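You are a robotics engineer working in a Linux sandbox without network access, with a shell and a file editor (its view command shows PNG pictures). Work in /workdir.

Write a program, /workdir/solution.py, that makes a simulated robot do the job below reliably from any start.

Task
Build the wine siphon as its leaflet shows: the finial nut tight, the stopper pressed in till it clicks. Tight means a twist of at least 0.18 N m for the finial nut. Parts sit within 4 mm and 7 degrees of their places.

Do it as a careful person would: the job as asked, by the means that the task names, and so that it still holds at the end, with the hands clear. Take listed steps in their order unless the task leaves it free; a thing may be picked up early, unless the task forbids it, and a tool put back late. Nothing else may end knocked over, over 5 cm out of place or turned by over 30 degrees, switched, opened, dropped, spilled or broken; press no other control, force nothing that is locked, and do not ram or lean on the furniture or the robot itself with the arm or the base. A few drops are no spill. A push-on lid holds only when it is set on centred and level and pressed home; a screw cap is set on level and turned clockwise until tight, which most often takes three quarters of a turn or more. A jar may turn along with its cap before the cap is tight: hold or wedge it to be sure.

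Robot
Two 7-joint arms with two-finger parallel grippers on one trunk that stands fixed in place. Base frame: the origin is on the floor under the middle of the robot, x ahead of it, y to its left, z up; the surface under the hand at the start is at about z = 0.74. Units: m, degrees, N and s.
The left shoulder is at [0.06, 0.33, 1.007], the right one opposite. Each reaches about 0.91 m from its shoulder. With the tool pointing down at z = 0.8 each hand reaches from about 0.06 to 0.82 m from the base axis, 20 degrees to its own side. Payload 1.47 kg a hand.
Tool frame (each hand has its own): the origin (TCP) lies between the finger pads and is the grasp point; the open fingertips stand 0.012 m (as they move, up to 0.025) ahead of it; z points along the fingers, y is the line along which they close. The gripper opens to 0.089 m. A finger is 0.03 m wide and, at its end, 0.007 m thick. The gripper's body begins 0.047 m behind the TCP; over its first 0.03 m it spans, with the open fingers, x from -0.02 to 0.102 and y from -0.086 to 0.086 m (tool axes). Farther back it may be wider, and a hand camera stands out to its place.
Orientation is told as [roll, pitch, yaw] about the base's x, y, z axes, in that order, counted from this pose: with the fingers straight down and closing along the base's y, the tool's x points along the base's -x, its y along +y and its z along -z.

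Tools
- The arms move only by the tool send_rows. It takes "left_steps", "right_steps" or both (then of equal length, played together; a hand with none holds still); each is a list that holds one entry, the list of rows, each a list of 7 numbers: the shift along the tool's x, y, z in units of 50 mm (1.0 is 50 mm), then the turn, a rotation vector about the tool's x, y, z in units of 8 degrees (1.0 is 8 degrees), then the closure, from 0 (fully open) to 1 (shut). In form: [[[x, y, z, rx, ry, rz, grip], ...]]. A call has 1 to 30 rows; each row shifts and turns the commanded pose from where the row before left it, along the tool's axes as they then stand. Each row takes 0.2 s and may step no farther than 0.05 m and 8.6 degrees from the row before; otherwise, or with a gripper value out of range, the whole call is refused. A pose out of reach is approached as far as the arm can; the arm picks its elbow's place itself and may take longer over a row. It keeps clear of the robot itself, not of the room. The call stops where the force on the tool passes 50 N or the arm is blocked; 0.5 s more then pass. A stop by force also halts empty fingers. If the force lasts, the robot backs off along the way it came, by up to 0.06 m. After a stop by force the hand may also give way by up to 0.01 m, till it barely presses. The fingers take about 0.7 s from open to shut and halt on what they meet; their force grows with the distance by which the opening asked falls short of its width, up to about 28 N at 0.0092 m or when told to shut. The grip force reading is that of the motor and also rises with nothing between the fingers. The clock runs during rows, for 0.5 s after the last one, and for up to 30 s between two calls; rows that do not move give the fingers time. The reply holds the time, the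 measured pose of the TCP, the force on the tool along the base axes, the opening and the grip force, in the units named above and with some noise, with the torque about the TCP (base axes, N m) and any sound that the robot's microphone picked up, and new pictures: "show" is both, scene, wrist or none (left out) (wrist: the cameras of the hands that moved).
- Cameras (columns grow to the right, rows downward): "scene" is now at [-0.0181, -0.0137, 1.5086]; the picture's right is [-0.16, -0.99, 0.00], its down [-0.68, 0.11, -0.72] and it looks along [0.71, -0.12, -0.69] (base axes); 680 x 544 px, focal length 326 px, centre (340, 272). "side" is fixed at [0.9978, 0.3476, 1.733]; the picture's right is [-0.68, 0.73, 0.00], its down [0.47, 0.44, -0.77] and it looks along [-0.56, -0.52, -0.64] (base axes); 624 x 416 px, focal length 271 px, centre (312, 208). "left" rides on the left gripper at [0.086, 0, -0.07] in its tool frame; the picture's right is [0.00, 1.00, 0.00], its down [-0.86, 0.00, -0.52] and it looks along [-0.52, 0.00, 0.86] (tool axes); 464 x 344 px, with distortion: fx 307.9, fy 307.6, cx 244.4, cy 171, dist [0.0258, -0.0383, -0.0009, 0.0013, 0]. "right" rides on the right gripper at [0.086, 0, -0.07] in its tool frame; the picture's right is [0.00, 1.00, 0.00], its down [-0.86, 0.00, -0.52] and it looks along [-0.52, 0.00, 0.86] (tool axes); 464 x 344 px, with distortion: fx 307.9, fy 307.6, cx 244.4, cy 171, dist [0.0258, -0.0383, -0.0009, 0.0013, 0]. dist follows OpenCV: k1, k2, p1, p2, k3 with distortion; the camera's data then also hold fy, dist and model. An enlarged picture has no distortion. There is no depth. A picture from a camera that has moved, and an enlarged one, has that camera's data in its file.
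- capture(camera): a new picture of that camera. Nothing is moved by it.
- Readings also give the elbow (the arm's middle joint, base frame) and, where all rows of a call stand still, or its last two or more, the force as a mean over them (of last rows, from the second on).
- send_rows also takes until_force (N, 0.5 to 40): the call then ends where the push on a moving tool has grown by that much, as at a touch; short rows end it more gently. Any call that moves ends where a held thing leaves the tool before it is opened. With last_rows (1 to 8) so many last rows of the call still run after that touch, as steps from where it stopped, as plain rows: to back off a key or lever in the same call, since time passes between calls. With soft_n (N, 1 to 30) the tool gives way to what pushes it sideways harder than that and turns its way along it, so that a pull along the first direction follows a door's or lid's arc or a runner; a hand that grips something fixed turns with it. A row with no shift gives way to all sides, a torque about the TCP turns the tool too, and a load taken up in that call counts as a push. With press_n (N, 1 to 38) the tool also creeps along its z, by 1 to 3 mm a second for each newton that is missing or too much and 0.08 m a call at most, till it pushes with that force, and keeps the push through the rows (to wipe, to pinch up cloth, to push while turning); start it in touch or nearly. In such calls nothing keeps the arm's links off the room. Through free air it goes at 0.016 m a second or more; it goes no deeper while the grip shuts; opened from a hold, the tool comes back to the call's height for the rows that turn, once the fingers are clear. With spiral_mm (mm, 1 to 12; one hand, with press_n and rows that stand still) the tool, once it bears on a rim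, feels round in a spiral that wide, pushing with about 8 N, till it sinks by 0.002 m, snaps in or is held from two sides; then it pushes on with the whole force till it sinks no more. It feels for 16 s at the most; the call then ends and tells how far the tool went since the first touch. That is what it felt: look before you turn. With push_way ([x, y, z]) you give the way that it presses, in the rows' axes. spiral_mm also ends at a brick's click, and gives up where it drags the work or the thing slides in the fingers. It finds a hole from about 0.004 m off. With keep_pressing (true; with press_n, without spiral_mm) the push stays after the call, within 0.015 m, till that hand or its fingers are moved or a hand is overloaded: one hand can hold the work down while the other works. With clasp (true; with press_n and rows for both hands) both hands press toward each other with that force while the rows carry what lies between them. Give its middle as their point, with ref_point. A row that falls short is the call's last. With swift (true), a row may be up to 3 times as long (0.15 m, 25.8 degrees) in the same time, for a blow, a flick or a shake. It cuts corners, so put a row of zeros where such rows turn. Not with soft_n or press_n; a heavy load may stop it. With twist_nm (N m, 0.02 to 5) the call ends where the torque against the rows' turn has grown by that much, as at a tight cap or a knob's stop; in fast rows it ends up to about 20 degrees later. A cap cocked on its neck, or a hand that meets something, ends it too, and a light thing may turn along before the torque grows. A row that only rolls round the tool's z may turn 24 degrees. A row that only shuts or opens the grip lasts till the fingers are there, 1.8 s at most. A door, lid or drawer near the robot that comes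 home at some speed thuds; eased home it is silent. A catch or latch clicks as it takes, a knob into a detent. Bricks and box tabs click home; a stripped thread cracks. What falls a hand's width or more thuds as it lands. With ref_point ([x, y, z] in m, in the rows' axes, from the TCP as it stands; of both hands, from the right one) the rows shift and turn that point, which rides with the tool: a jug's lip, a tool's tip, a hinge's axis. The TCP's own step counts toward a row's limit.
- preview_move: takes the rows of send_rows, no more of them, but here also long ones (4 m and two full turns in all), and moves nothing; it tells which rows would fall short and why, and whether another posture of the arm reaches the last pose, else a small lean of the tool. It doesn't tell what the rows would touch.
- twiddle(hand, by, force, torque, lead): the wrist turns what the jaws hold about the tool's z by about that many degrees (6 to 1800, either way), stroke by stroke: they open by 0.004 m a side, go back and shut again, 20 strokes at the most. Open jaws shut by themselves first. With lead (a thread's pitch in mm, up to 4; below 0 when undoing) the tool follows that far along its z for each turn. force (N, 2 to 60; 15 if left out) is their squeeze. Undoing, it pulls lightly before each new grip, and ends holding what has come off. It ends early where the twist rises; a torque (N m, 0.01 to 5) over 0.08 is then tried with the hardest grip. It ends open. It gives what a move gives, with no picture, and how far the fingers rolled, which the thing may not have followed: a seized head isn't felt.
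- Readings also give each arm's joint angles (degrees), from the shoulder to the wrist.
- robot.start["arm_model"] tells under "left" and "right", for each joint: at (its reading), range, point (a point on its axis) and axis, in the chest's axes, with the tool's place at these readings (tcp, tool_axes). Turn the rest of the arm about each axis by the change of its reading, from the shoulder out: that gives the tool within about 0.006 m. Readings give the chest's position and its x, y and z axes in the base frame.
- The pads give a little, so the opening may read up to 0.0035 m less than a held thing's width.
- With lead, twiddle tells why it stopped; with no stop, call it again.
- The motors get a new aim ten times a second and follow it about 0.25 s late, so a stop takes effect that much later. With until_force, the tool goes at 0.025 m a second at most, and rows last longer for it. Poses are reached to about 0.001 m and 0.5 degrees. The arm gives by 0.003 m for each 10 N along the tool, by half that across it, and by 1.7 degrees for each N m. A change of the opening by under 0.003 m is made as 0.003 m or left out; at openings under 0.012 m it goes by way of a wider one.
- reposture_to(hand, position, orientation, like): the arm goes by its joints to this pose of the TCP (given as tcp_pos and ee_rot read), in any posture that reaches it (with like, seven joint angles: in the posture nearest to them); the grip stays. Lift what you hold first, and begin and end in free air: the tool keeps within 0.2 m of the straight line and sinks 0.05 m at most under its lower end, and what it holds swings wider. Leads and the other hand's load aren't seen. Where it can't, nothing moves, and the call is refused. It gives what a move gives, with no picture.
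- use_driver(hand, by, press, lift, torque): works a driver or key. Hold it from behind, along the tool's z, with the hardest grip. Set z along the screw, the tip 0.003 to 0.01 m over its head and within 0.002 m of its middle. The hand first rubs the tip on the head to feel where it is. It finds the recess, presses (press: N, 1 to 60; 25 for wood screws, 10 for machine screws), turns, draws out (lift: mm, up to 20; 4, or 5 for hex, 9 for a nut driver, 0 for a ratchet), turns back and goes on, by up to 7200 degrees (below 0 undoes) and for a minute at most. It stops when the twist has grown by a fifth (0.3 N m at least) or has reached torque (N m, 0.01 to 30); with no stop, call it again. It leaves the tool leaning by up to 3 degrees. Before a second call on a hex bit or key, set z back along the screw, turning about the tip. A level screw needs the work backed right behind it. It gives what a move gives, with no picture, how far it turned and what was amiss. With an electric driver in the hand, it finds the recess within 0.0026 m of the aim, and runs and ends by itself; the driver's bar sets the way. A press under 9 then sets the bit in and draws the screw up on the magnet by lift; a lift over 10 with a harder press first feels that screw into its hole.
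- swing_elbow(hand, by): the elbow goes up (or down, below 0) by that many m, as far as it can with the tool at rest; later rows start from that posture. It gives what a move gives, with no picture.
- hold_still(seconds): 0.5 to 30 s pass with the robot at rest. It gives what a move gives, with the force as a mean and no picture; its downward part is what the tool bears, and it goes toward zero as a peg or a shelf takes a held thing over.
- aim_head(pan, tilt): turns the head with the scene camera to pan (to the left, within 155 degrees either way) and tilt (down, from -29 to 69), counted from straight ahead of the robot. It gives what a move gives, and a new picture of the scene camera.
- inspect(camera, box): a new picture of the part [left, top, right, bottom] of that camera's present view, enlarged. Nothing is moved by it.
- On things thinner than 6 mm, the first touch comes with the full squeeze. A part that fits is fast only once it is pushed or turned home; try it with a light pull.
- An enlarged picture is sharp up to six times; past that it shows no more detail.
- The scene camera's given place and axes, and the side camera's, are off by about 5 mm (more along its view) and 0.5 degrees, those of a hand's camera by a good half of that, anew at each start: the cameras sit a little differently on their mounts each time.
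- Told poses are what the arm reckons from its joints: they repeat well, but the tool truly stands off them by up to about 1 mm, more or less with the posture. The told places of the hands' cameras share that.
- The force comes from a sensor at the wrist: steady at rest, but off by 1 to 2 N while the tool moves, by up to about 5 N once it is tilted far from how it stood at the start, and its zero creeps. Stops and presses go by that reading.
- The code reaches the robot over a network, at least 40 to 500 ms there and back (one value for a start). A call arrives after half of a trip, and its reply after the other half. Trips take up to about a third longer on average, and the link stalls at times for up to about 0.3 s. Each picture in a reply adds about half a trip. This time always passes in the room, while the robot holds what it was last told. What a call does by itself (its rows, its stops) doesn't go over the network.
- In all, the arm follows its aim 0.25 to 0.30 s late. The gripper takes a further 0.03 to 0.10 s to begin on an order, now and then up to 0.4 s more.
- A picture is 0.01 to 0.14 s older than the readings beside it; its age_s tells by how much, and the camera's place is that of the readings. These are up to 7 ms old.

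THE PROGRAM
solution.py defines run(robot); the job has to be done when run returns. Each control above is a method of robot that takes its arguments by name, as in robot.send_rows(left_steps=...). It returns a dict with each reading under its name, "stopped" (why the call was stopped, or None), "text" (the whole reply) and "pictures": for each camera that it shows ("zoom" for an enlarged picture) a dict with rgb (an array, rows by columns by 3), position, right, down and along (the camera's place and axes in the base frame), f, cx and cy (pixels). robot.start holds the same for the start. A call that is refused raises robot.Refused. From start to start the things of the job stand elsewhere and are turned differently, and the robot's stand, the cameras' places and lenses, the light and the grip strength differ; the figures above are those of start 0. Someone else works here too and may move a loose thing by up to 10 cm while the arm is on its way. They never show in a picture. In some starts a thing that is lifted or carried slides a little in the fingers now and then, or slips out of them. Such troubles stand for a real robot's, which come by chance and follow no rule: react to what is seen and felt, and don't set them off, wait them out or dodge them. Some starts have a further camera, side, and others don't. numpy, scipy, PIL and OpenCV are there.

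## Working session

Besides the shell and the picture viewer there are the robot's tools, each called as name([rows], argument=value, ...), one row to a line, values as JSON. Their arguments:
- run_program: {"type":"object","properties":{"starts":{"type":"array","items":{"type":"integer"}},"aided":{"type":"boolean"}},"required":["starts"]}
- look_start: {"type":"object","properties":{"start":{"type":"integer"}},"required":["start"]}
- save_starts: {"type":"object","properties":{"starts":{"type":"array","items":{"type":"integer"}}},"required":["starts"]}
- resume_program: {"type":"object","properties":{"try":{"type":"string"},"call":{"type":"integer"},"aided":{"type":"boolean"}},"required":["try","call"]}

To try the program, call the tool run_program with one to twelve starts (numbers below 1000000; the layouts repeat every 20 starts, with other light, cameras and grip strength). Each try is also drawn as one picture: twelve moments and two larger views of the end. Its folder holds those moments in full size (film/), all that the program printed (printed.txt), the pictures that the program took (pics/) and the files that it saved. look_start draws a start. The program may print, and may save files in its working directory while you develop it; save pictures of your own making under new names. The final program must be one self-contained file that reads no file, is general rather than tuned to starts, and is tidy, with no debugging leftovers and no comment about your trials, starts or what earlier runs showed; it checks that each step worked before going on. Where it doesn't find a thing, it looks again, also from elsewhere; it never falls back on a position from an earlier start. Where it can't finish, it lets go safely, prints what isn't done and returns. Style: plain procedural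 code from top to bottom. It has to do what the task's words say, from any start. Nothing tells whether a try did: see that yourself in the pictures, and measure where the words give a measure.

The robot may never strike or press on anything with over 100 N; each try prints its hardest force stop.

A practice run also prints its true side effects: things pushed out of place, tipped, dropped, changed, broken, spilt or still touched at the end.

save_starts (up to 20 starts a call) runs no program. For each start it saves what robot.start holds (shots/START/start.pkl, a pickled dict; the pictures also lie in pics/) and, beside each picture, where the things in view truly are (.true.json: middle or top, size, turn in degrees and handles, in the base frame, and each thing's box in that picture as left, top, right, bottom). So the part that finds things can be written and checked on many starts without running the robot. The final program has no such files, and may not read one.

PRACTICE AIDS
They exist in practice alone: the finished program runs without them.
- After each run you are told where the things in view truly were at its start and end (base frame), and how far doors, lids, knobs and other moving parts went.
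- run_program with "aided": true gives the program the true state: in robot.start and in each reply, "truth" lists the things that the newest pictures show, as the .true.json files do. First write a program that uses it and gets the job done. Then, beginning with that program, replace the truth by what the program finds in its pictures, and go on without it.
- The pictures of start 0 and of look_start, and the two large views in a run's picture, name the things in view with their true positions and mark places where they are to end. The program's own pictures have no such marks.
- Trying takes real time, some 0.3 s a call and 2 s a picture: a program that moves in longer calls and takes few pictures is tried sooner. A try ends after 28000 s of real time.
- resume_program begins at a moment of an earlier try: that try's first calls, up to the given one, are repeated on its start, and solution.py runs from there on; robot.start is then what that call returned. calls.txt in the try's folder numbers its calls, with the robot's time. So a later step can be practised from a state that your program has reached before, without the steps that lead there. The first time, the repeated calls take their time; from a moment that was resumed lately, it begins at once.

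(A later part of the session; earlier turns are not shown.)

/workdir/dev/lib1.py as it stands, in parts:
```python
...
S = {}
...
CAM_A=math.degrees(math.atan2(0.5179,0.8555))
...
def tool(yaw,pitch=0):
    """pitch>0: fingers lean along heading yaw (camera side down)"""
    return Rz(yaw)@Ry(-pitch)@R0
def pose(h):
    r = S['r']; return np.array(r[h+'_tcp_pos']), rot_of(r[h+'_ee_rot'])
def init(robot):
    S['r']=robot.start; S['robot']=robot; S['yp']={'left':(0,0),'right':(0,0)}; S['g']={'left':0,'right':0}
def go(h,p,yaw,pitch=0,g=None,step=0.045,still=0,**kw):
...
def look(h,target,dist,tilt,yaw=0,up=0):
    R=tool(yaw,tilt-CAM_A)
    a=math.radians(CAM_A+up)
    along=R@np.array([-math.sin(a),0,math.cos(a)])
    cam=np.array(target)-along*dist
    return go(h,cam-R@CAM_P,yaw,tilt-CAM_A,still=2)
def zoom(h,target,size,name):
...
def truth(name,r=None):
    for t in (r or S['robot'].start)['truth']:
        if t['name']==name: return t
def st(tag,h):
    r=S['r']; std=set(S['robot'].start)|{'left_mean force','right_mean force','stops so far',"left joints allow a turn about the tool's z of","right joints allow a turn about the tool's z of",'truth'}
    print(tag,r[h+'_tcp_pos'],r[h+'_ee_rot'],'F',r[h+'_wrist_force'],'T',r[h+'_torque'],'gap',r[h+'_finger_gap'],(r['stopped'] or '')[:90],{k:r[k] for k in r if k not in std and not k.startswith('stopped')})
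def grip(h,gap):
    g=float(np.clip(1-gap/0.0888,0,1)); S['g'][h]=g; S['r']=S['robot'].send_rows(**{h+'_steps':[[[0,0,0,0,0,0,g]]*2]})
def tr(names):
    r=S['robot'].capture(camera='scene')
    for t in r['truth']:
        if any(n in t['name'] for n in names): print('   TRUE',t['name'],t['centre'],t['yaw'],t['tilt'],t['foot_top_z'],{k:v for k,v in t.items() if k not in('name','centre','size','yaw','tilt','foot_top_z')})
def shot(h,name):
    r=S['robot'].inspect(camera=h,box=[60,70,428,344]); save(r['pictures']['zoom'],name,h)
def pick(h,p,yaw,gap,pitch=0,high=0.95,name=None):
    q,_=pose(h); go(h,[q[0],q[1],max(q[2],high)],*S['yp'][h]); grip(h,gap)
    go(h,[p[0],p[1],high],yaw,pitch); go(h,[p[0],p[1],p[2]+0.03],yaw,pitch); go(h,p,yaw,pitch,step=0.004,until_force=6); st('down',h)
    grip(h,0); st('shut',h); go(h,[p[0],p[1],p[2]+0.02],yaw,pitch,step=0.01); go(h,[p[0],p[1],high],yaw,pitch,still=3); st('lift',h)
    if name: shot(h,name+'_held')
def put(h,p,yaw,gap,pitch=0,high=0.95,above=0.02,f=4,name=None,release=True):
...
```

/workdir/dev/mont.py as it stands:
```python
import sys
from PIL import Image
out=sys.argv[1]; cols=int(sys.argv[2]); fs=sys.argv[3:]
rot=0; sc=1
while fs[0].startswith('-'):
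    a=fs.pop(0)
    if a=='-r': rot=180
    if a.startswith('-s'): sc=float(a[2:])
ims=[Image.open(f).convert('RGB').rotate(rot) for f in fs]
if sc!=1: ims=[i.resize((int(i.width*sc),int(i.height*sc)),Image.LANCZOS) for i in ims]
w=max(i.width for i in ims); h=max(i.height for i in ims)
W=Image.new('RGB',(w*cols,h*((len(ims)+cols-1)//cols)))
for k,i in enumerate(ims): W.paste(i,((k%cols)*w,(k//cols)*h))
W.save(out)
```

```bash
cd /workdir/runs/006_start2; cut -c1-260 printed.txt | head -52; python3 ../../dev/mont.py /tmp/a.png 4 dish_held.png dish_hover.png cup_held.png cup_hover.png post_held.png post_hover.png arm_held.png arm_hover.png leaf_held.png leaf_hover.png side1.png side2.png
```

```text
down [0.3537, 0.1256, 0.7669] [0.2, 0.2, 10.2] F [-0.1, 0.0, 0.2] T [0.0, -0.02, 0.0] gap 0.0748  {}
shut [0.3536, 0.1257, 0.7669] [0.2, 0.2, 10.2] F [-0.1, 0.3, 0.4] T [-0.03, 0.0, -0.01] gap 0.058  {}
lift [0.3534, 0.1258, 0.9497] [-0.1, -0.1, 9.7] F [0.0, 0.2, -0.5] T [-0.03, 0.0, 0.0] gap 0.058  {}
hover [0.5296, -0.0481, 0.8025] [0.2, -0.1, 10.2] F [-0.1, 0.1, -0.5] T [-0.02, -0.02, 0.0] gap 0.058  {}
SHORT left [ 0.53   -0.0488  0.779 ] [ 0.5303 -0.0494  0.7831] 0.4 stopped in row 12 (left hand): the force on the tool changed by as much as was asked; the commanded pose now lies on the row's line, as far along as the tool got [41.0, 38.4, -2.6, 94.2, 2.4, 4
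want [ 0.53   -0.0488  0.783 ]
put [0.5303, -0.0494, 0.7831] [-0.2, 0.1, 9.7] F [0.1, 0.3, 0.5] T [-0.02, 0.01, -0.01] gap 0.058 stopped in row 12 (left hand): the force on the tool changed by as much as was asked; the  {}
open [0.5303, -0.0493, 0.7831] [-0.2, 0.1, 9.7] F [0.0, 0.2, 0.2] T [-0.04, 0.01, -0.01] gap 0.0661  {}
   TRUE copper drip dish [0.531, -0.05, 0.763] 98.0 0 [0.756, 0.77] {}
down [0.4228, 0.2452, 0.7919] [0.1, 0.0, 10.0] F [-0.3, 0.1, 0.0] T [-0.02, -0.05, 0.0] gap 0.0619  {}
shut [0.4231, 0.2448, 0.7921] [0.1, -0.1, 9.9] F [0.0, 0.0, 0.1] T [0.0, -0.01, 0.0] gap 0.0451  {}
lift [0.4243, 0.2454, 0.9499] [0.1, 0.1, 10.0] F [-0.2, 0.3, -0.8] T [-0.04, -0.03, 0.0] gap 0.0451  {}
SHORT left [ 0.53   -0.0488  0.95  ] [ 0.5315 -0.0476  0.9514] 0.3 None [41.4, 27.0, -3.7, 83.4, 2.0, 69.6, -132.3]
hover [0.5302, -0.05, 0.832] [-0.2, 0.1, 10.2] F [0.0, 0.3, -0.6] T [-0.05, 0.01, 0.0] gap 0.0451  {}
SHORT left [ 0.53   -0.0488  0.808 ] [ 0.5298 -0.049   0.8117] 0.4 stopped in row 13 (left hand): the force on the tool changed by as much as was asked; the commanded pose now lies on the row's line, as far along as the tool got [40.3, 35.7, -1.7, 93.3, 1.0, 5
want [ 0.53   -0.0488  0.812 ]
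put [0.5298, -0.049, 0.8117] [0.2, -0.1, 9.7] F [0.1, -0.1, 0.2] T [-0.01, -0.04, -0.01] gap 0.0451 stopped in row 13 (left hand): the force on the tool changed by as much as was asked; the  {}
open [0.5298, -0.0491, 0.8117] [0.2, -0.1, 9.7] F [-0.2, -0.1, 0.2] T [0.02, -0.02, 0.0] gap 0.0557  {}
   TRUE copper drip dish [0.531, -0.05, 0.763] 98.0 0 [0.756, 0.77] {}
   TRUE stoneware tasting cup [0.531, -0.05, 0.784] 48.0 0 [0.76, 0.808] {}
SHORT left [0.51  0.129 0.96 ] [0.5081 0.1287 0.9608] 0.3 None [26.4, 4.4, -2.2, 112.8, -0.1, 62.7, -160.8]
down [0.5105, 0.129, 0.8499] [0.0, 0.2, -4.9] F [-0.2, 0.2, 0.1] T [-0.03, -0.02, -0.01] gap 0.0347  {}
shut [0.5104, 0.129, 0.8501] [0.0, 0.2, -4.9] F [0.1, 0.2, 0.2] T [-0.05, 0.02, 0.0] gap 0.014  {}
lift [0.5102, 0.1292, 0.9598] [0.0, -0.1, -4.8] F [-0.2, 0.0, -1.9] T [-0.01, -0.03, -0.01] gap 0.014  {}
hover [0.5302, -0.1395, 0.9096] [0.0, 0.0, -0.2] F [-0.4, 0.2, -1.9] T [-0.03, -0.06, -0.01] gap 0.014  {}
SHORT left [ 0.53   -0.1388  0.857 ] [ 0.5305 -0.1389  0.8667] 0.3 stopped in row 25 (left hand): the force on the tool changed by as much as was asked; the commanded pose now lies on the row's line, as far along as the tool got [43.4, 44.8, 2.4, 68.5, -1.8, 6
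want [ 0.53   -0.1388  0.861 ]
put [0.5305, -0.1389, 0.8667] [0.1, 0.1, 0.3] F [1.2, -0.2, -2.2] T [-0.01, -0.16, -0.02] gap 0.014 stopped in row 25 (left hand): the force on the tool changed by as much as was asked; the  {}
spiral [0.5298, -0.1388, 0.8609] [-0.3, 1.0, -0.1] F [0.1, -2.3, 4.7] T [-0.2, -0.06, -0.02] gap 0.014  {'the left tool went since the first touch': [-0.0006, 0.0001, -0.0001]}
['chest axes: [[1.0, 0.0, 0.0001], [0.0, 1.0, 0.0], [-0.0001, 0.0, 1.0]]', 'head pan, tilt: [-7.6, 57.3]']
open [0.5297, -0.1389, 0.8609] [-0.3, 1.0, -0.1] F [-0.1, 0.1, -0.1] T [-0.02, -0.01, 0.0] gap 0.0305  {}
SHORT left [ 0.5298 -0.1388  0.97  ] [ 0.53   -0.1366  0.9658] 0.5 None [42.0, 43.1, 5.4, 55.3, -4.0, 82.2, -133.6]
   TRUE square iron post [0.529, -0.14, 0.824] -90.0 0 [0.756, 0.891] {}
down [0.4002, -0.2077, 0.7683] [0.0, 0.1, -84.1] F [0.2, 0.3, 0.0] T [-0.05, 0.02, 0.01] gap 0.0297  {}
shut [0.4, -0.2078, 0.7684] [0.0, 0.1, -84.2] F [0.3, 0.5, -0.2] T [0.02, 0.04, 0.01] gap 0.012  {}
lift [0.3999, -0.2086, 0.9504] [-0.2, -0.2, -84.1] F [0.6, 0.0, -2.5] T [0.04, 0.09, 0.0] gap 0.012  {}
hover [0.5294, -0.1084, 0.9289] [0.0, 0.1, 90.4] F [0.1, 0.5, -2.4] T [-0.14, 0.0, 0.0] gap 0.012  {}
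SHORT right [ 0.5297 -0.1077  0.8805] [ 0.5297 -0.1083  0.9056] 0.2 stopped in row 15 (right hand): the force on the tool changed by as much as was asked; the commanded pose now lies on the row's line, as far along as the tool got [49.5, 14.2, -26.1, 111.4, 7.
want [ 0.5297 -0.1077  0.8845]
put [0.5297, -0.1083, 0.9056] [0.0, -0.2, 89.9] F [-0.2, -0.1, -2.3] T [-0.11, -0.02, 0.0] gap 0.012 stopped in row 15 (right hand): the force on the tool changed by as much as was asked; the {}
spiral [0.5294, -0.1079, 0.8839] [0.1, 0.6, 90.4] F [-8.0, -12.2, 7.9] T [-0.59, 0.27, -0.29] gap 0.012  {'the right tool went since the first touch': [-0.0003, 0.0009, -0.0014]}
['chest axes: [[1.0, 0.0, 0.0004], [0.0, 1.0, 0.0003], [-0.0004, -0.0003, 1.0]]', 'head pan, tilt: [-7.6, 57.3]']
open [0.529, -0.1087, 0.8841] [0.2, 0.7, 90.4] F [-0.1, 0.4, 0.1] T [-0.06, -0.02, 0.01] gap 0.0216  {}
SHORT right [ 0.5294 -0.1079  0.96  ] [ 0.53   -0.1013  0.9571] 1.4 None [48.6, 10.8, -24.5, 106.6, 5.4, 62.8, 111.1]
   TRUE square iron post [0.529, -0.14, 0.824] -91.0 1 [0.756, 0.891] {}
   TRUE ring arm [0.529, -0.084, 0.86] -91.0 4 [0.849, 0.871] {}
SHORT right [ 0.4125 -0.067   0.77  ] [ 0.4137 -0.0655  0.7708] 0.2 None [49.3, 15.6, -12.1, 134.8, 6.5, 30.0, -131.5]
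down [0.4137, -0.0655, 0.7708] [0.1, 0.0, -16.5] F [0.3, 0.7, -0.2] T [-0.09, 0.04, 0.0] gap 0.0395  {}
shut [0.4137, -0.0655, 0.7709] [0.1, 0.1, -16.4] F [0.3, 0.4, 0.1] T [-0.07, 0.06, 0.01] gap 0.0241  {}
lift [0.4133, -0.0662, 0.9603] [-0.3, 0.4, -16.9] F [-0.1, 0.1, -1.0] T [-0.02, -0.03, -0.01] gap 0.0241  {}
hover [0.5296, -0.1411, 0.9336] [0.1, -0.3, 89.7] F [0.3, 0.4, -1.3] T [-0.05, 0.04, 0.0] gap 0.0241  {}
SHORT right [ 0.5297 -0.1407  0.895 ] [ 0.53   -0.1407  0.9108] 0.3 stopped in row 14 (right hand): the force on the tool changed by as much as was asked; the commanded pose now lies on the row's line, as far along as the tool got [35.7, 10.7, -14.5, 113.7, 3.
```

View /tmp/a.png

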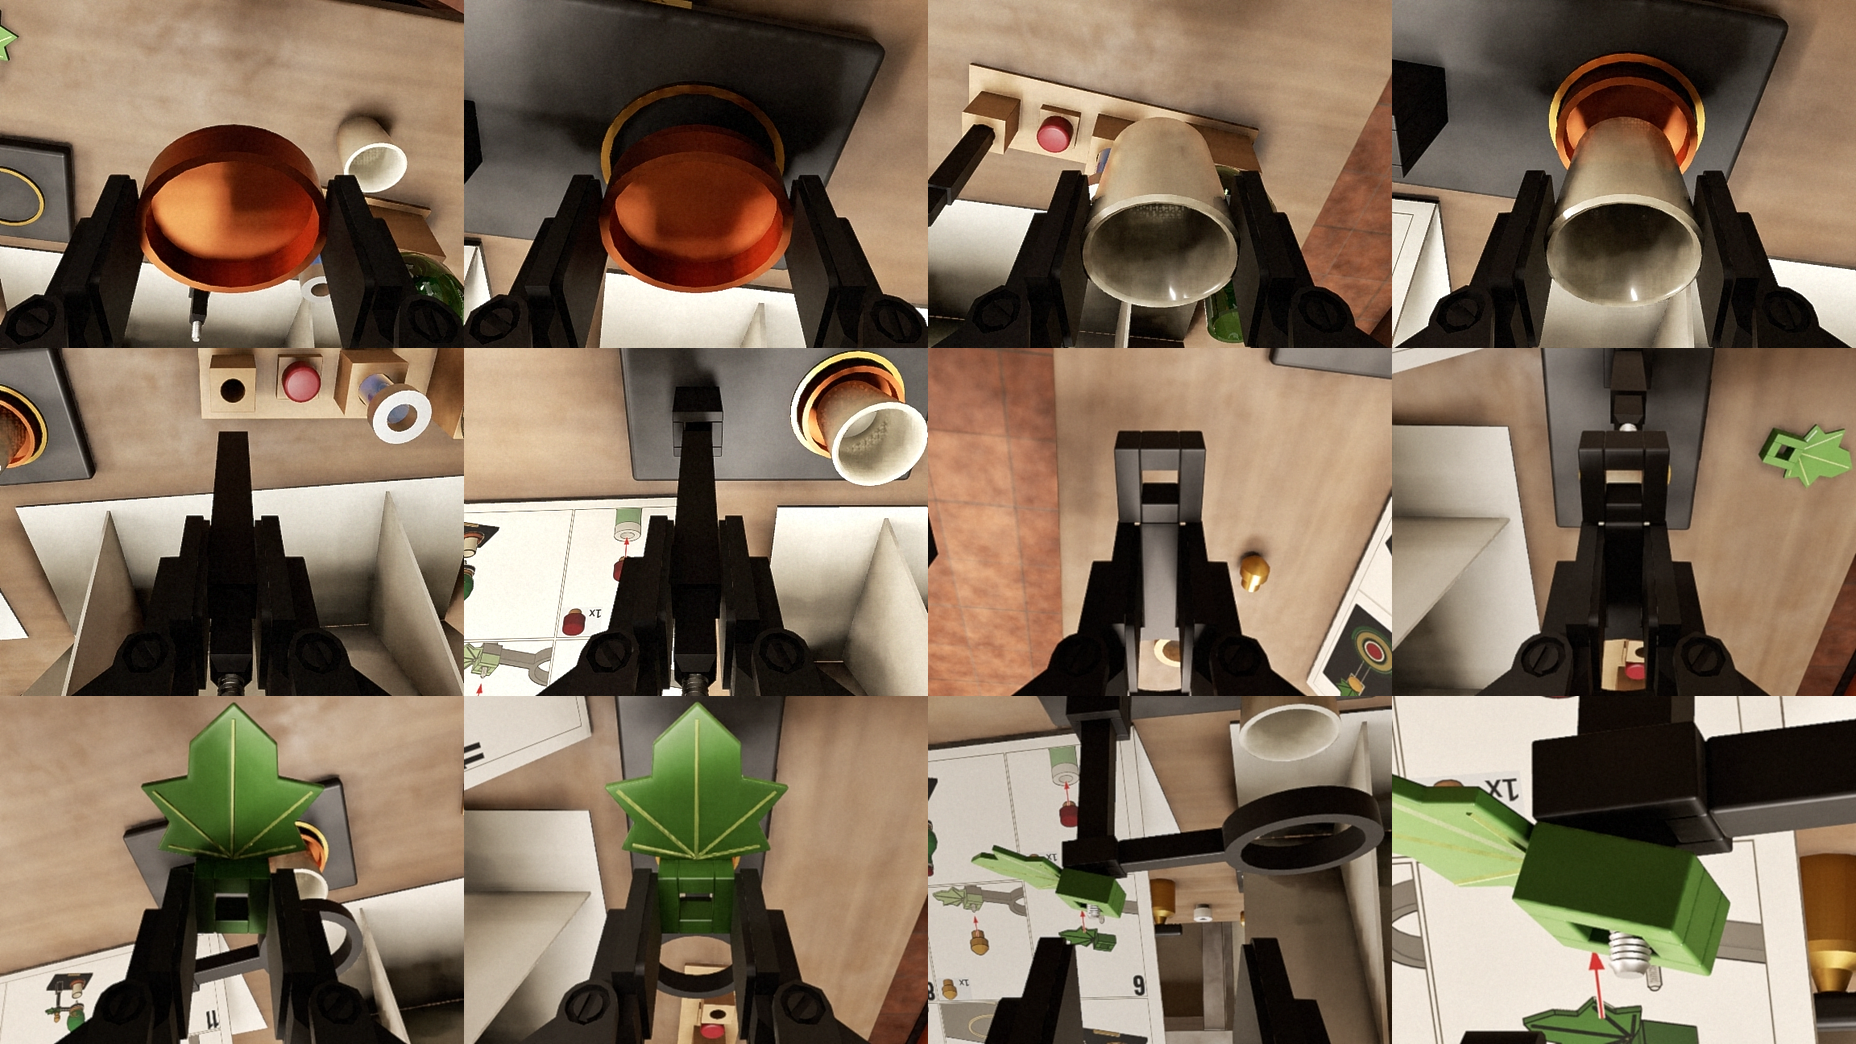

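```bash
cd /workdir; tail -3 runs/006_start2/calls.txt; cat dev/lib1.py > solution.py; cat >> solution.py <<'EOF'
def run(robot):
    init(robot); h='right'; F=np.array([0.5292,-0.0907,0])
    p,R=pose(h); print(p,robot.start['right_ee_rot']); S['yp'][h]=(-10,70-CAM_A); S['g'][h]=0.6
    go(h,[0.40,-0.3,0.95],-40,0)
    G=np.array([0.5094,-0.3953+0.0197,0.7535]); a=35
    R=tool(-90,a); off=np.array([0.003,0,0.0253-0.0065]); p=G-R@off
    grip(h,0.04); go(h,p+[0,0,0.1],-90,a); go(h,p+[0,0,0.03],-90,a,still=2); shot(h,'nut_pre')
    go(h,p,-90,a,step=0.003,until_force=4); st('down',h); print(p)
    grip(h,0); st('shut',h); q,_=pose(h); go(h,q+[0,0,0.05],-90,a,step=0.02,still=2); shot(h,'nut_held'); tr(['nut'])
    go(h,[0.46,-0.3,0.88],-130,0); 
    G=np.array([0.45,-0.25,0.74+0.0197]); R=tool(-165,a-90); p=G-R@off
    go(h,p+[0,0,0.08],-165,a-90); go(h,p+[0,0,0.015],-165,a-90,still=2); st('hover',h); print(S['r']['right_joint angles']); tr(['nut'])
    go(h,p-[0,0,0.003],-165,a-90,step=0.002,until_force=3); st('stand',h); print(p); shot(h,'nut_stand')
    grip(h,0.04); q,_=pose(h); go(h,q+[0,0,0.06],-165,a-90,step=0.02); tr(['nut'])
    go(h,[0.45,-0.25,0.88],-90,0)
    c=truth('finial nut',robot.capture(camera='right'))['centre']; print(c)
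    pick(h,[c[0]+0.0003,c[1]-0.0005,0.74+0.011+0.0253],-90,0.04,name='nut',high=0.96)
    q=F+[0,-0.05,0.891+0.011+0.0253]
    go(h,q+[0,0,0.03],-90,still=2); shot(h,'nut_hover')
    go(h,q-[0,0,0.01],-90,step=0.002,until_force=3); print(q); st('touch',h); shot(h,'nut_touch'); tr(['nut','arm','leaf','post'])
EOF
```

```text
90 195.9 s send_rows
91 196.0 s inspect
92 196.4 s inspect
```

resume_program(try="006_start2", call=92, aided=true)

```text
start 2: the program ran to its end; ended at 245 s after 35 calls; force stops 0; side effects: ws finial is still touched; picture: runs/007_start2/film.png
truly, at the start (base frame, m): copper drip dish middle [0.354, 0.126, 0.747], turned 99.0 degrees; stoneware tasting cup middle [0.424, 0.245, 0.764], turned 48.0 degrees; square iron post middle [0.51, 0.129, 0.813], turned -95.0 degrees; ring arm middle [0.403, -0.231, 0.746], turned 96.0 degrees; iron vine leaf middle [0.389, -0.059, 0.746], turned 163.0 degrees; cork ring middle [0.454, -0.498, 0.749], turned 151.0 degrees; siphon flask middle [0.524, 0.303, 0.823], turned 85.0 degrees; ice tube middle [0.517, 0.223, 0.786], turned 85.0 degrees; finial nut middle [0.508, -0.378, 0.753], turned -90.0 degrees; tube stopper middle [0.514, 0.176, 0.757], turned 85.0 degrees; parts holder middle [0.517, 0.221, 0.768], turned -95.0 degrees; siphon foot middle [0.53, -0.09, 0.768], turned -90.0 degrees; tap leaflet middle [0.711, 0.13, 0.873], turned 90.0 degrees; siphon leaflet middle [0.707, -0.348, 0.873], turned -88.0 degrees
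truly, at the end (base frame, m): copper drip dish middle [0.53, -0.05, 0.763], turned 98.0 degrees; stoneware tasting cup middle [0.531, -0.05, 0.784], turned 47.0 degrees; square iron post middle [0.529, -0.14, 0.824], turned -91.0 degrees; ring arm middle [0.53, -0.084, 0.861], turned -91.0 degrees; iron vine leaf middle [0.53, -0.164, 0.874], turned -91.0 degrees; cork ring middle [0.454, -0.498, 0.749], turned 151.0 degrees; siphon flask middle [0.524, 0.303, 0.823], turned 85.0 degrees; ice tube middle [0.517, 0.223, 0.786], turned 85.0 degrees; finial nut middle [0.529, -0.141, 0.909], turned -153.0 degrees; tube stopper middle [0.513, 0.176, 0.757], turned 85.0 degrees; siphon foot middle [0.529, -0.09, 0.768], turned -91.0 degrees; siphon leaflet middle [0.707, -0.348, 0.873], turned -88.0 degrees; parts holder middle [0.517, 0.221, 0.768], turned -95.0 degrees; tap leaflet middle [0.711, 0.13, 0.873], turned 90.0 degrees; tap bonnet middle [0.93, -0.18, 0.772], turned 90.0 degrees
[ 0.4082 -0.0888  0.9541] [-0.3, -38.8, -9.9]
down [0.51, -0.3674, 0.7704] [-0.1, -35.0, -89.7] F [-0.1, 0.0, 0.9] T [0.09, -0.01, 0.03] gap 0.0403  {}
[ 0.5094     -0.36727422  0.77062079]
shut [0.51, -0.3674, 0.7705] [-0.1, -35.0, -89.7] F [0.1, 0.2, 0.9] T [0.07, -0.02, 0.03] gap 0.0269  {}
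   TRUE finial nut [0.511, -0.378, 0.804] 0.0 90 [0.788, 0.82] {}
hover [0.4338, -0.2539, 0.7841] [0.4, 55.0, -164.8] F [0.2, 0.9, -1.0] T [-0.08, 0.04, -0.09] gap 0.0269  {}
[130.6, -62.2, -127.6, 168.7, 4.9, -81.6, -54.0]
   TRUE finial nut [0.451, -0.247, 0.772] -153.0 1 [0.754, 0.79] {}
SHORT right [ 0.43346259 -0.25443119  0.76502578] [ 0.4341 -0.2535  0.7694] 0.3 stopped in row 10 (right hand): the force on the tool changed by as much as was asked; the commanded pose now lies on the row's line, as far along as the tool got [131.8, -65.6, -131.0, 167.0, 1.5, -82.8, -54.9]
stand [0.4341, -0.2535, 0.7694] [-0.4, 55.2, -165.4] F [0.1, 0.8, 0.0] T [-0.05, -0.03, -0.1] gap 0.0269 stopped in row 10 (right hand): the force on the tool changed by as much as was asked; the {}
[ 0.43346259 -0.25443119  0.76802578]
   TRUE finial nut [0.452, -0.247, 0.757] -153.0 0 [0.74, 0.775] {}
[0.452, -0.247, 0.757]
down [0.452, -0.2476, 0.7759] [-0.2, -0.1, -89.9] F [0.3, 0.4, 0.0] T [-0.05, 0.04, 0.0] gap 0.04  {}
shut [0.452, -0.2475, 0.7761] [-0.2, -0.1, -89.9] F [0.2, 0.2, 0.3] T [-0.05, 0.04, 0.0] gap 0.0269  {}
lift [0.453, -0.2465, 0.9598] [-0.2, -0.2, -89.9] F [0.2, 0.0, -0.9] T [0.0, 0.03, 0.0] gap 0.0269  {}
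SHORT right [ 0.5292 -0.1407  0.9173] [ 0.5295 -0.1412  0.9268] 0.2 stopped in row 18 (right hand): the force on the tool changed by as much as was asked; the commanded pose now lies on the row's line, as far along as the tool got [65.2, 12.7, -46.2, 112.6, 10.7, 58.9, -76.1]
[ 0.5292 -0.1407  0.9273]
touch [0.5295, -0.1412, 0.9268] [0.1, 0.0, -89.8] F [0.3, 0.1, 0.2] T [-0.01, 0.04, 0.01] gap 0.0269 stopped in row 18 (right hand): the force on the tool changed by as much as was asked; the {}
   TRUE square iron post [0.529, -0.14, 0.824] -91.0 1 [0.756, 0.891] {}
   TRUE ring arm [0.53, -0.084, 0.861] -91.0 4 [0.85, 0.871] {}
   TRUE iron vine leaf [0.53, -0.164, 0.874] -91.0 14 [0.859, 0.889] {}
   TRUE finial nut [0.529, -0.141, 0.909] -153.0 0 [0.891, 0.926] {}
   TRUE siphon leaflet [0.707, -0.348, 0.873] -88.0 0 [0.74, 1.005] {}
   TRUE tap leaflet [0.711, 0.13, 0.873] 90.0 0 [0.74, 1.005] {}
```

```bash
cd /workdir; tail -2 runs/007_start2/calls.txt; cat dev/lib1.py > solution.py; cat >> solution.py <<'EOF'
def run(robot):
    init(robot); h='right'; S['yp'][h]=(-90,0); S['g'][h]=1
    for k in range(8):
        S['r']=robot.twiddle(hand=h,by=360 if k<2 else 720,lead=1.0,torque=0.25); st('tw',h); print(S['r']['text'].split('head pan')[1]); tr(['nut','arm','vine','post','foot'])
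        shot(h,f'tw{k}')
        if S['r']['stopped']: break
EOF
```

```text
126 244.8 s inspect
127 245.2 s capture
```

resume_program(try="007_start2", call=127, aided=true)

```text
start 2: the program ran to its end; ended at 428 s after 15 calls; force stops 0; side effects: none; picture: runs/008_start2/film.png
truly, at the start (base frame, m): copper drip dish middle [0.354, 0.126, 0.747], turned 99.0 degrees; stoneware tasting cup middle [0.424, 0.245, 0.764], turned 48.0 degrees; square iron post middle [0.51, 0.129, 0.813], turned -95.0 degrees; ring arm middle [0.403, -0.231, 0.746], turned 96.0 degrees; iron vine leaf middle [0.389, -0.059, 0.746], turned 163.0 degrees; cork ring middle [0.454, -0.498, 0.749], turned 151.0 degrees; siphon flask middle [0.524, 0.303, 0.823], turned 85.0 degrees; ice tube middle [0.517, 0.223, 0.786], turned 85.0 degrees; finial nut middle [0.508, -0.378, 0.753], turned -90.0 degrees; tube stopper middle [0.514, 0.176, 0.757], turned 85.0 degrees; parts holder middle [0.517, 0.221, 0.768], turned -95.0 degrees; siphon foot middle [0.53, -0.09, 0.768], turned -90.0 degrees; tap leaflet middle [0.711, 0.13, 0.873], turned 90.0 degrees; siphon leaflet middle [0.707, -0.348, 0.873], turned -88.0 degrees
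truly, at the end (base frame, m): copper drip dish middle [0.53, -0.05, 0.763], turned 98.0 degrees; stoneware tasting cup middle [0.531, -0.05, 0.784], turned 47.0 degrees; square iron post middle [0.528, -0.14, 0.824], turned -89.0 degrees; ring arm middle [0.528, -0.085, 0.864], turned -90.0 degrees; iron vine leaf middle [0.529, -0.165, 0.876], turned -90.0 degrees; cork ring middle [0.454, -0.498, 0.749], turned 151.0 degrees; siphon flask middle [0.524, 0.303, 0.823], turned 85.0 degrees; ice tube middle [0.517, 0.223, 0.786], turned 85.0 degrees; finial nut middle [0.528, -0.14, 0.899], turned -85.0 degrees; tube stopper middle [0.513, 0.176, 0.757], turned 85.0 degrees; siphon foot middle [0.529, -0.09, 0.768], turned -91.0 degrees; siphon leaflet middle [0.707, -0.348, 0.873], turned -88.0 degrees; parts holder middle [0.517, 0.221, 0.768], turned -95.0 degrees; tap leaflet middle [0.711, 0.13, 0.873], turned 90.0 degrees; tap bonnet middle [0.93, -0.18, 0.772], turned 90.0 degrees
61] -91.0 4 [0.85, 0.871] {}
   TRUE iron vine leaf [0.529, -0.165, 0.874] -91.0 11 [0.861, 0.888] {}
   TRUE finial nut [0.529, -0.139, 0.905] -152.0 1 [0.887, 0.923] {}
   TRUE siphon foot [0.529, -0.09, 0.768] -91.0 0 [0.74, 0.796] {}
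tw [0.5289, -0.1407, 0.9251] [-0.1, 0.2, 90.1] F [0.2, 0.5, 0.4] T [-0.08, 0.02, 0.0] gap 0.0409  {'fingers rolled': 360.0, 'strokes': 3}
, tilt: [-7.6, 57.3]
fingers rolled: 360.0
strokes: 3
   TRUE square iron post [0.529, -0.14, 0.824] -91.0 1 [0.756, 0.891] {}
   TRUE ring arm [0.529, -0.084, 0.861] -91.0 4 [0.85, 0.871] {}
   TRUE iron vine leaf [0.529, -0.165, 0.875] -91.0 9 [0.863, 0.887] {}
   TRUE finial nut [0.529, -0.139, 0.904] -151.0 1 [0.886, 0.922] {}
   TRUE siphon foot [0.529, -0.09, 0.768] -91.0 0 [0.74, 0.796] {}
tw [0.5271, -0.1398, 0.9237] [-0.2, 1.1, 89.9] F [0.1, 0.5, 0.1] T [-0.06, 0.02, 0.01] gap 0.0409  {'fingers rolled': 720.0, 'strokes': 5}
, tilt: [-7.6, 57.3]
fingers rolled: 720.0
strokes: 5
   TRUE square iron post [0.528, -0.14, 0.824] -91.0 1 [0.756, 0.891] {}
   TRUE ring arm [0.529, -0.084, 0.861] -91.0 4 [0.85, 0.871] {}
   TRUE iron vine leaf [0.528, -0.164, 0.876] -91.0 4 [0.868, 0.885] {}
   TRUE finial nut [0.528, -0.139, 0.902] -150.0 1 [0.884, 0.92] {}
   TRUE siphon foot [0.529, -0.09, 0.768] -91.0 0 [0.74, 0.796] {}
tw [0.5267, -0.1391, 0.922] [0.2, 1.0, 89.7] F [0.4, 0.7, -0.4] T [-0.1, 0.06, 0.02] gap 0.0409  {'fingers rolled': 720.0, 'strokes': 5}
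, tilt: [-7.6, 57.3]
fingers rolled: 720.0
strokes: 5
   TRUE square iron post [0.528, -0.14, 0.824] -91.0 1 [0.756, 0.891] {}
   TRUE ring arm [0.529, -0.084, 0.861] -91.0 3 [0.851, 0.871] {}
   TRUE iron vine leaf [0.528, -0.164, 0.878] -91.0 3 [0.869, 0.886] {}
   TRUE finial nut [0.528, -0.139, 0.9] -149.0 1 [0.882, 0.918] {}
   TRUE siphon foot [0.529, -0.09, 0.768] -91.0 0 [0.74, 0.796] {}
tw [0.5282, -0.1396, 0.9217] [0.8, -0.9, -148.9] F [0.1, 0.8, -0.4] T [-0.12, 0.02, 0.0] gap 0.0409 the twist at the wrist rose to the torque asked for {'fingers rolled': 273.0, 'strokes': 4}
, tilt: [-7.6, 57.3]
fingers rolled: 273.0
strokes: 4
stopped: the twist at the wrist rose to the torque asked for
   TRUE square iron post [0.528, -0.14, 0.824] -89.0 0 [0.756, 0.891] {}
   TRUE ring arm [0.528, -0.085, 0.864] -90.0 0 [0.857, 0.87] {}
   TRUE iron vine leaf [0.529, -0.165, 0.876] -90.0 0 [0.87, 0.882] {}
   TRUE finial nut [0.528, -0.14, 0.899] -85.0 0 [0.882, 0.917] {}
   TRUE siphon foot [0.529, -0.09, 0.768] -91.0 0 [0.74, 0.796] {}
```

```bash
cd /workdir; head -8 runs/008_start2/printed.txt; tail -2 runs/008_start2/calls.txt; cat dev/lib1.py > solution.py; cat >> solution.py <<'EOF'
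def run(robot):
    init(robot); h='right'; S['yp'][h]=(-148.9,0); S['g'][h]=0.54; S['yp']['left']=(10,0)
    print(robot.start['right_joint angles'])
    p,_=pose(h); go(h,p+[0,0,0.04],-148.9)
    F=np.array([0.5287,-0.0907,0])
    pick(h,[0.4554,-0.4974,0.74+0.010+0.0215],-90,0.078,name='cork',high=0.97); put(h,F+[0,0.04,0.869+0.002+0.0215],-90,0.07,name='cork',high=0.97); tr(['cork','arm'])
    go(h,[0.35,-0.3,1.0],-40)
    spot=np.array([0.42,0.08,1.0])
    look('right',spot,0.30,88,45)
    h='left'; F=np.array([0.5290,-0.0888,0])
    pick(h,[0.524,0.3035,0.903],5,0.055,name='flask',high=1.0); go(h,[0.5,0.15,1.06],5)
    put(h,F+[0,0.04,0.879-0.05+0.157],5,0.045,name='flask',above=0.06,high=1.06); tr(['cork','arm','flask','post'])
    pick(h,[0.517,0.224,0.837],5,0.05,name='tube',high=1.06)
    go(h,spot+[0,0,0.05],5,still=2); zoom('right',spot,0.13,'tube_side'); zoom('right',spot+[0,0,-0.03],0.05,'tube_tip')
    go(h,[0.5,0.05,1.09],5)
    put(h,F+[0,0.04,0.983+0.012+0.010],5,0.045,name='tube',above=0.075,high=1.09); tr(['cork','arm','flask','tube'])
    pick(h,[0.513,0.177,0.757+0.0253],5,0.04,name='stopper',high=1.08)
    go(h,spot+[0,0,0.03],5,still=2); zoom('right',spot,0.06,'stopper_side')
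    go(h,[0.5,0.05,1.07],5)
    q=F+[0,0.04,0.995+0.003+0.0253]
    go(h,q+[0,0,0.035],5,still=2); shot(h,'stopper_hover')
    go(h,q-[0,0,0.004],5,step=0.002,until_force=3); print(q); st('touch',h); tr(['flask','tube','arm','foot'])
EOF
```

```text
tw [0.5296, -0.1404, 0.9246] [-0.1, 0.4, 90.3] F [-0.3, 0.7, 0.0] T [-0.1, -0.04, 0.0] gap 0.0409  {'fingers rolled': 360.0, 'strokes': 3}
, tilt: [-7.6, 57.3]
fingers rolled: 360.0
strokes: 3
   TRUE square iron post [0.529, -0.14, 0.824] -91.0 1 [0.756, 0.891] {}
   TRUE ring arm [0.53, -0.084, 0.861] -91.0 4 [0.85, 0.871] {}
   TRUE iron vine leaf [0.529, -0.165, 0.874] -91.0 11 [0.861, 0.888] {}
   TRUE finial nut [0.529, -0.139, 0.905] -152.0 1 [0.887, 0.923] {}
141 427.8 s capture
142 428.0 s inspect
```

resume_program(try="008_start2", call=142, aided=true)

```text
start 2: the program ran to its end; ended at 551 s after 74 calls; force stops 0; side effects: none; picture: runs/009_start2/film.png
truly, at the start (base frame, m): copper drip dish middle [0.354, 0.126, 0.747], turned 99.0 degrees; stoneware tasting cup middle [0.424, 0.245, 0.764], turned 48.0 degrees; square iron post middle [0.51, 0.129, 0.813], turned -95.0 degrees; ring arm middle [0.403, -0.231, 0.746], turned 96.0 degrees; iron vine leaf middle [0.389, -0.059, 0.746], turned 163.0 degrees; cork ring middle [0.454, -0.498, 0.749], turned 151.0 degrees; siphon flask middle [0.524, 0.303, 0.823], turned 85.0 degrees; ice tube middle [0.517, 0.223, 0.786], turned 85.0 degrees; finial nut middle [0.508, -0.378, 0.753], turned -90.0 degrees; tube stopper middle [0.514, 0.176, 0.757], turned 85.0 degrees; parts holder middle [0.517, 0.221, 0.768], turned -95.0 degrees; siphon foot middle [0.53, -0.09, 0.768], turned -90.0 degrees; tap leaflet middle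 [0.711, 0.13, 0.873], turned 90.0 degrees; siphon leaflet middle [0.707, -0.348, 0.873], turned -88.0 degrees
truly, at the end (base frame, m): copper drip dish middle [0.53, -0.05, 0.763], turned 98.0 degrees; stoneware tasting cup middle [0.531, -0.05, 0.784], turned 47.0 degrees; square iron post middle [0.528, -0.14, 0.824], turned -91.0 degrees; ring arm middle [0.529, -0.084, 0.863], turned -91.0 degrees; iron vine leaf middle [0.528, -0.164, 0.876], turned -91.0 degrees; cork ring middle [0.529, -0.05, 0.87], turned 152.0 degrees; siphon flask middle [0.528, -0.05, 0.906], turned 86.0 degrees; ice tube middle [0.528, -0.05, 0.954], turned 85.0 degrees; finial nut middle [0.528, -0.139, 0.899], turned -86.0 degrees; tube stopper middle [0.513, 0.176, 0.757], turned 85.0 degrees; siphon foot middle [0.529, -0.09, 0.768], turned -91.0 degrees; tap leaflet middle [0.711, 0.13, 0.873], turned 90.0 degrees; parts holder middle [0.516, 0.221, 0.768], turned -95.0 degrees; siphon leaflet middle [0.707, -0.348, 0.873], turned -88.0 degrees
-0.1, 0.0, -0.01] gap 0.0316  {}
tube_side [178, 103, 312, 237] 2.60 times (348, 464, 3) [49.5, -63.5, -0.6, 176.6, -20.0, 11.1, -158.4]
tube_tip [216, 111, 274, 169] 6.00 times (348, 464, 3) [49.5, -63.5, -0.6, 176.6, -20.0, 11.1, -158.4]
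hover [0.5284, -0.0495, 1.0797] [0.1, -0.1, 5.0] F [0.2, 0.7, -0.7] T [-0.1, 0.03, 0.0] gap 0.0316  {}
SHORT left [ 0.529  -0.0488  1.001 ] [ 0.5286 -0.0494  1.0067] 0.1 stopped in row 10 (left hand): the force on the tool changed by as much as was asked; the commanded pose now lies on the row's line, as far along as the tool got [39.3, 26.1, -0.4, 75.6, 0.0, 78.3, -136.0]
want [ 0.529  -0.0488  1.005 ]
put [0.5286, -0.0494, 1.0067] [0.1, -0.1, 5.0] F [-0.2, 0.5, 0.3] T [-0.05, -0.01, -0.01] gap 0.0316 stopped in row 10 (left hand): the force on the tool changed by as much as was asked; the  {}
open [0.5287, -0.0494, 1.0067] [0.1, -0.1, 5.0] F [0.0, 0.5, 0.1] T [-0.08, -0.01, -0.01] gap 0.0456  {}
   TRUE ring arm [0.529, -0.084, 0.863] -91.0 1 [0.856, 0.87] {}
   TRUE cork ring [0.529, -0.05, 0.87] 152.0 1 [0.86, 0.879] {}
   TRUE siphon flask [0.528, -0.05, 0.906] 86.0 1 [0.828, 0.983] {}
   TRUE ice tube [0.528, -0.05, 0.954] 85.0 1 [0.912, 0.995] {}
   TRUE tube stopper [0.513, 0.176, 0.757] 85.0 0 [0.745, 0.77] {}
SHORT left [0.513  0.177  0.7823] [0.5124 0.1774 0.803 ] 0.3 stopped in row 4 (left hand): the force on the tool changed by as much as was asked; the commanded pose now lies on the row's line, as far along as the tool got [25.9, 16.3, -7.3, 126.2, 3.2, 37.9, -159.0]
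down [0.5124, 0.1774, 0.803] [0.1, 0.1, 4.7] F [-0.3, 0.5, 0.6] T [-0.12, -0.02, 0.01] gap 0.0395 stopped in row 4 (left hand): the force on the tool changed by as much as was asked; the c {}
shut [0.5124, 0.1774, 0.8031] [0.1, 0.1, 4.7] F [0.0, 0.5, 0.0] T [-0.09, -0.01, 0.0] gap 0.0  {}
lift [0.5125, 0.1782, 1.0802] [-0.4, -0.1, 5.2] F [-0.1, 0.5, 0.0] T [-0.08, -0.02, 0.0] gap 0.0  {}
stopper_side [214, 139, 276, 201] 5.61 times (348, 464, 3) [49.5, -63.5, -0.6, 176.5, -20.1, 11.0, -158.4]
[ 0.529  -0.0488  1.0233]
touch [0.5286, -0.0489, 1.0201] [0.0, 0.1, 4.8] F [-0.2, 0.6, -0.1] T [-0.1, -0.03, -0.01] gap 0.0  {}
   TRUE ring arm [0.529, -0.084, 0.863] -91.0 1 [0.856, 0.87] {}
   TRUE siphon flask [0.528, -0.05, 0.906] 86.0 1 [0.828, 0.983] {}
   TRUE ice tube [0.528, -0.05, 0.954] 85.0 1 [0.912, 0.995] {}
   TRUE tube stopper [0.513, 0.176, 0.757] 85.0 0 [0.745, 0.77] {}
   TRUE siphon foot [0.529, -0.09, 0.768] -91.0 0 [0.74, 0.796] {}
```

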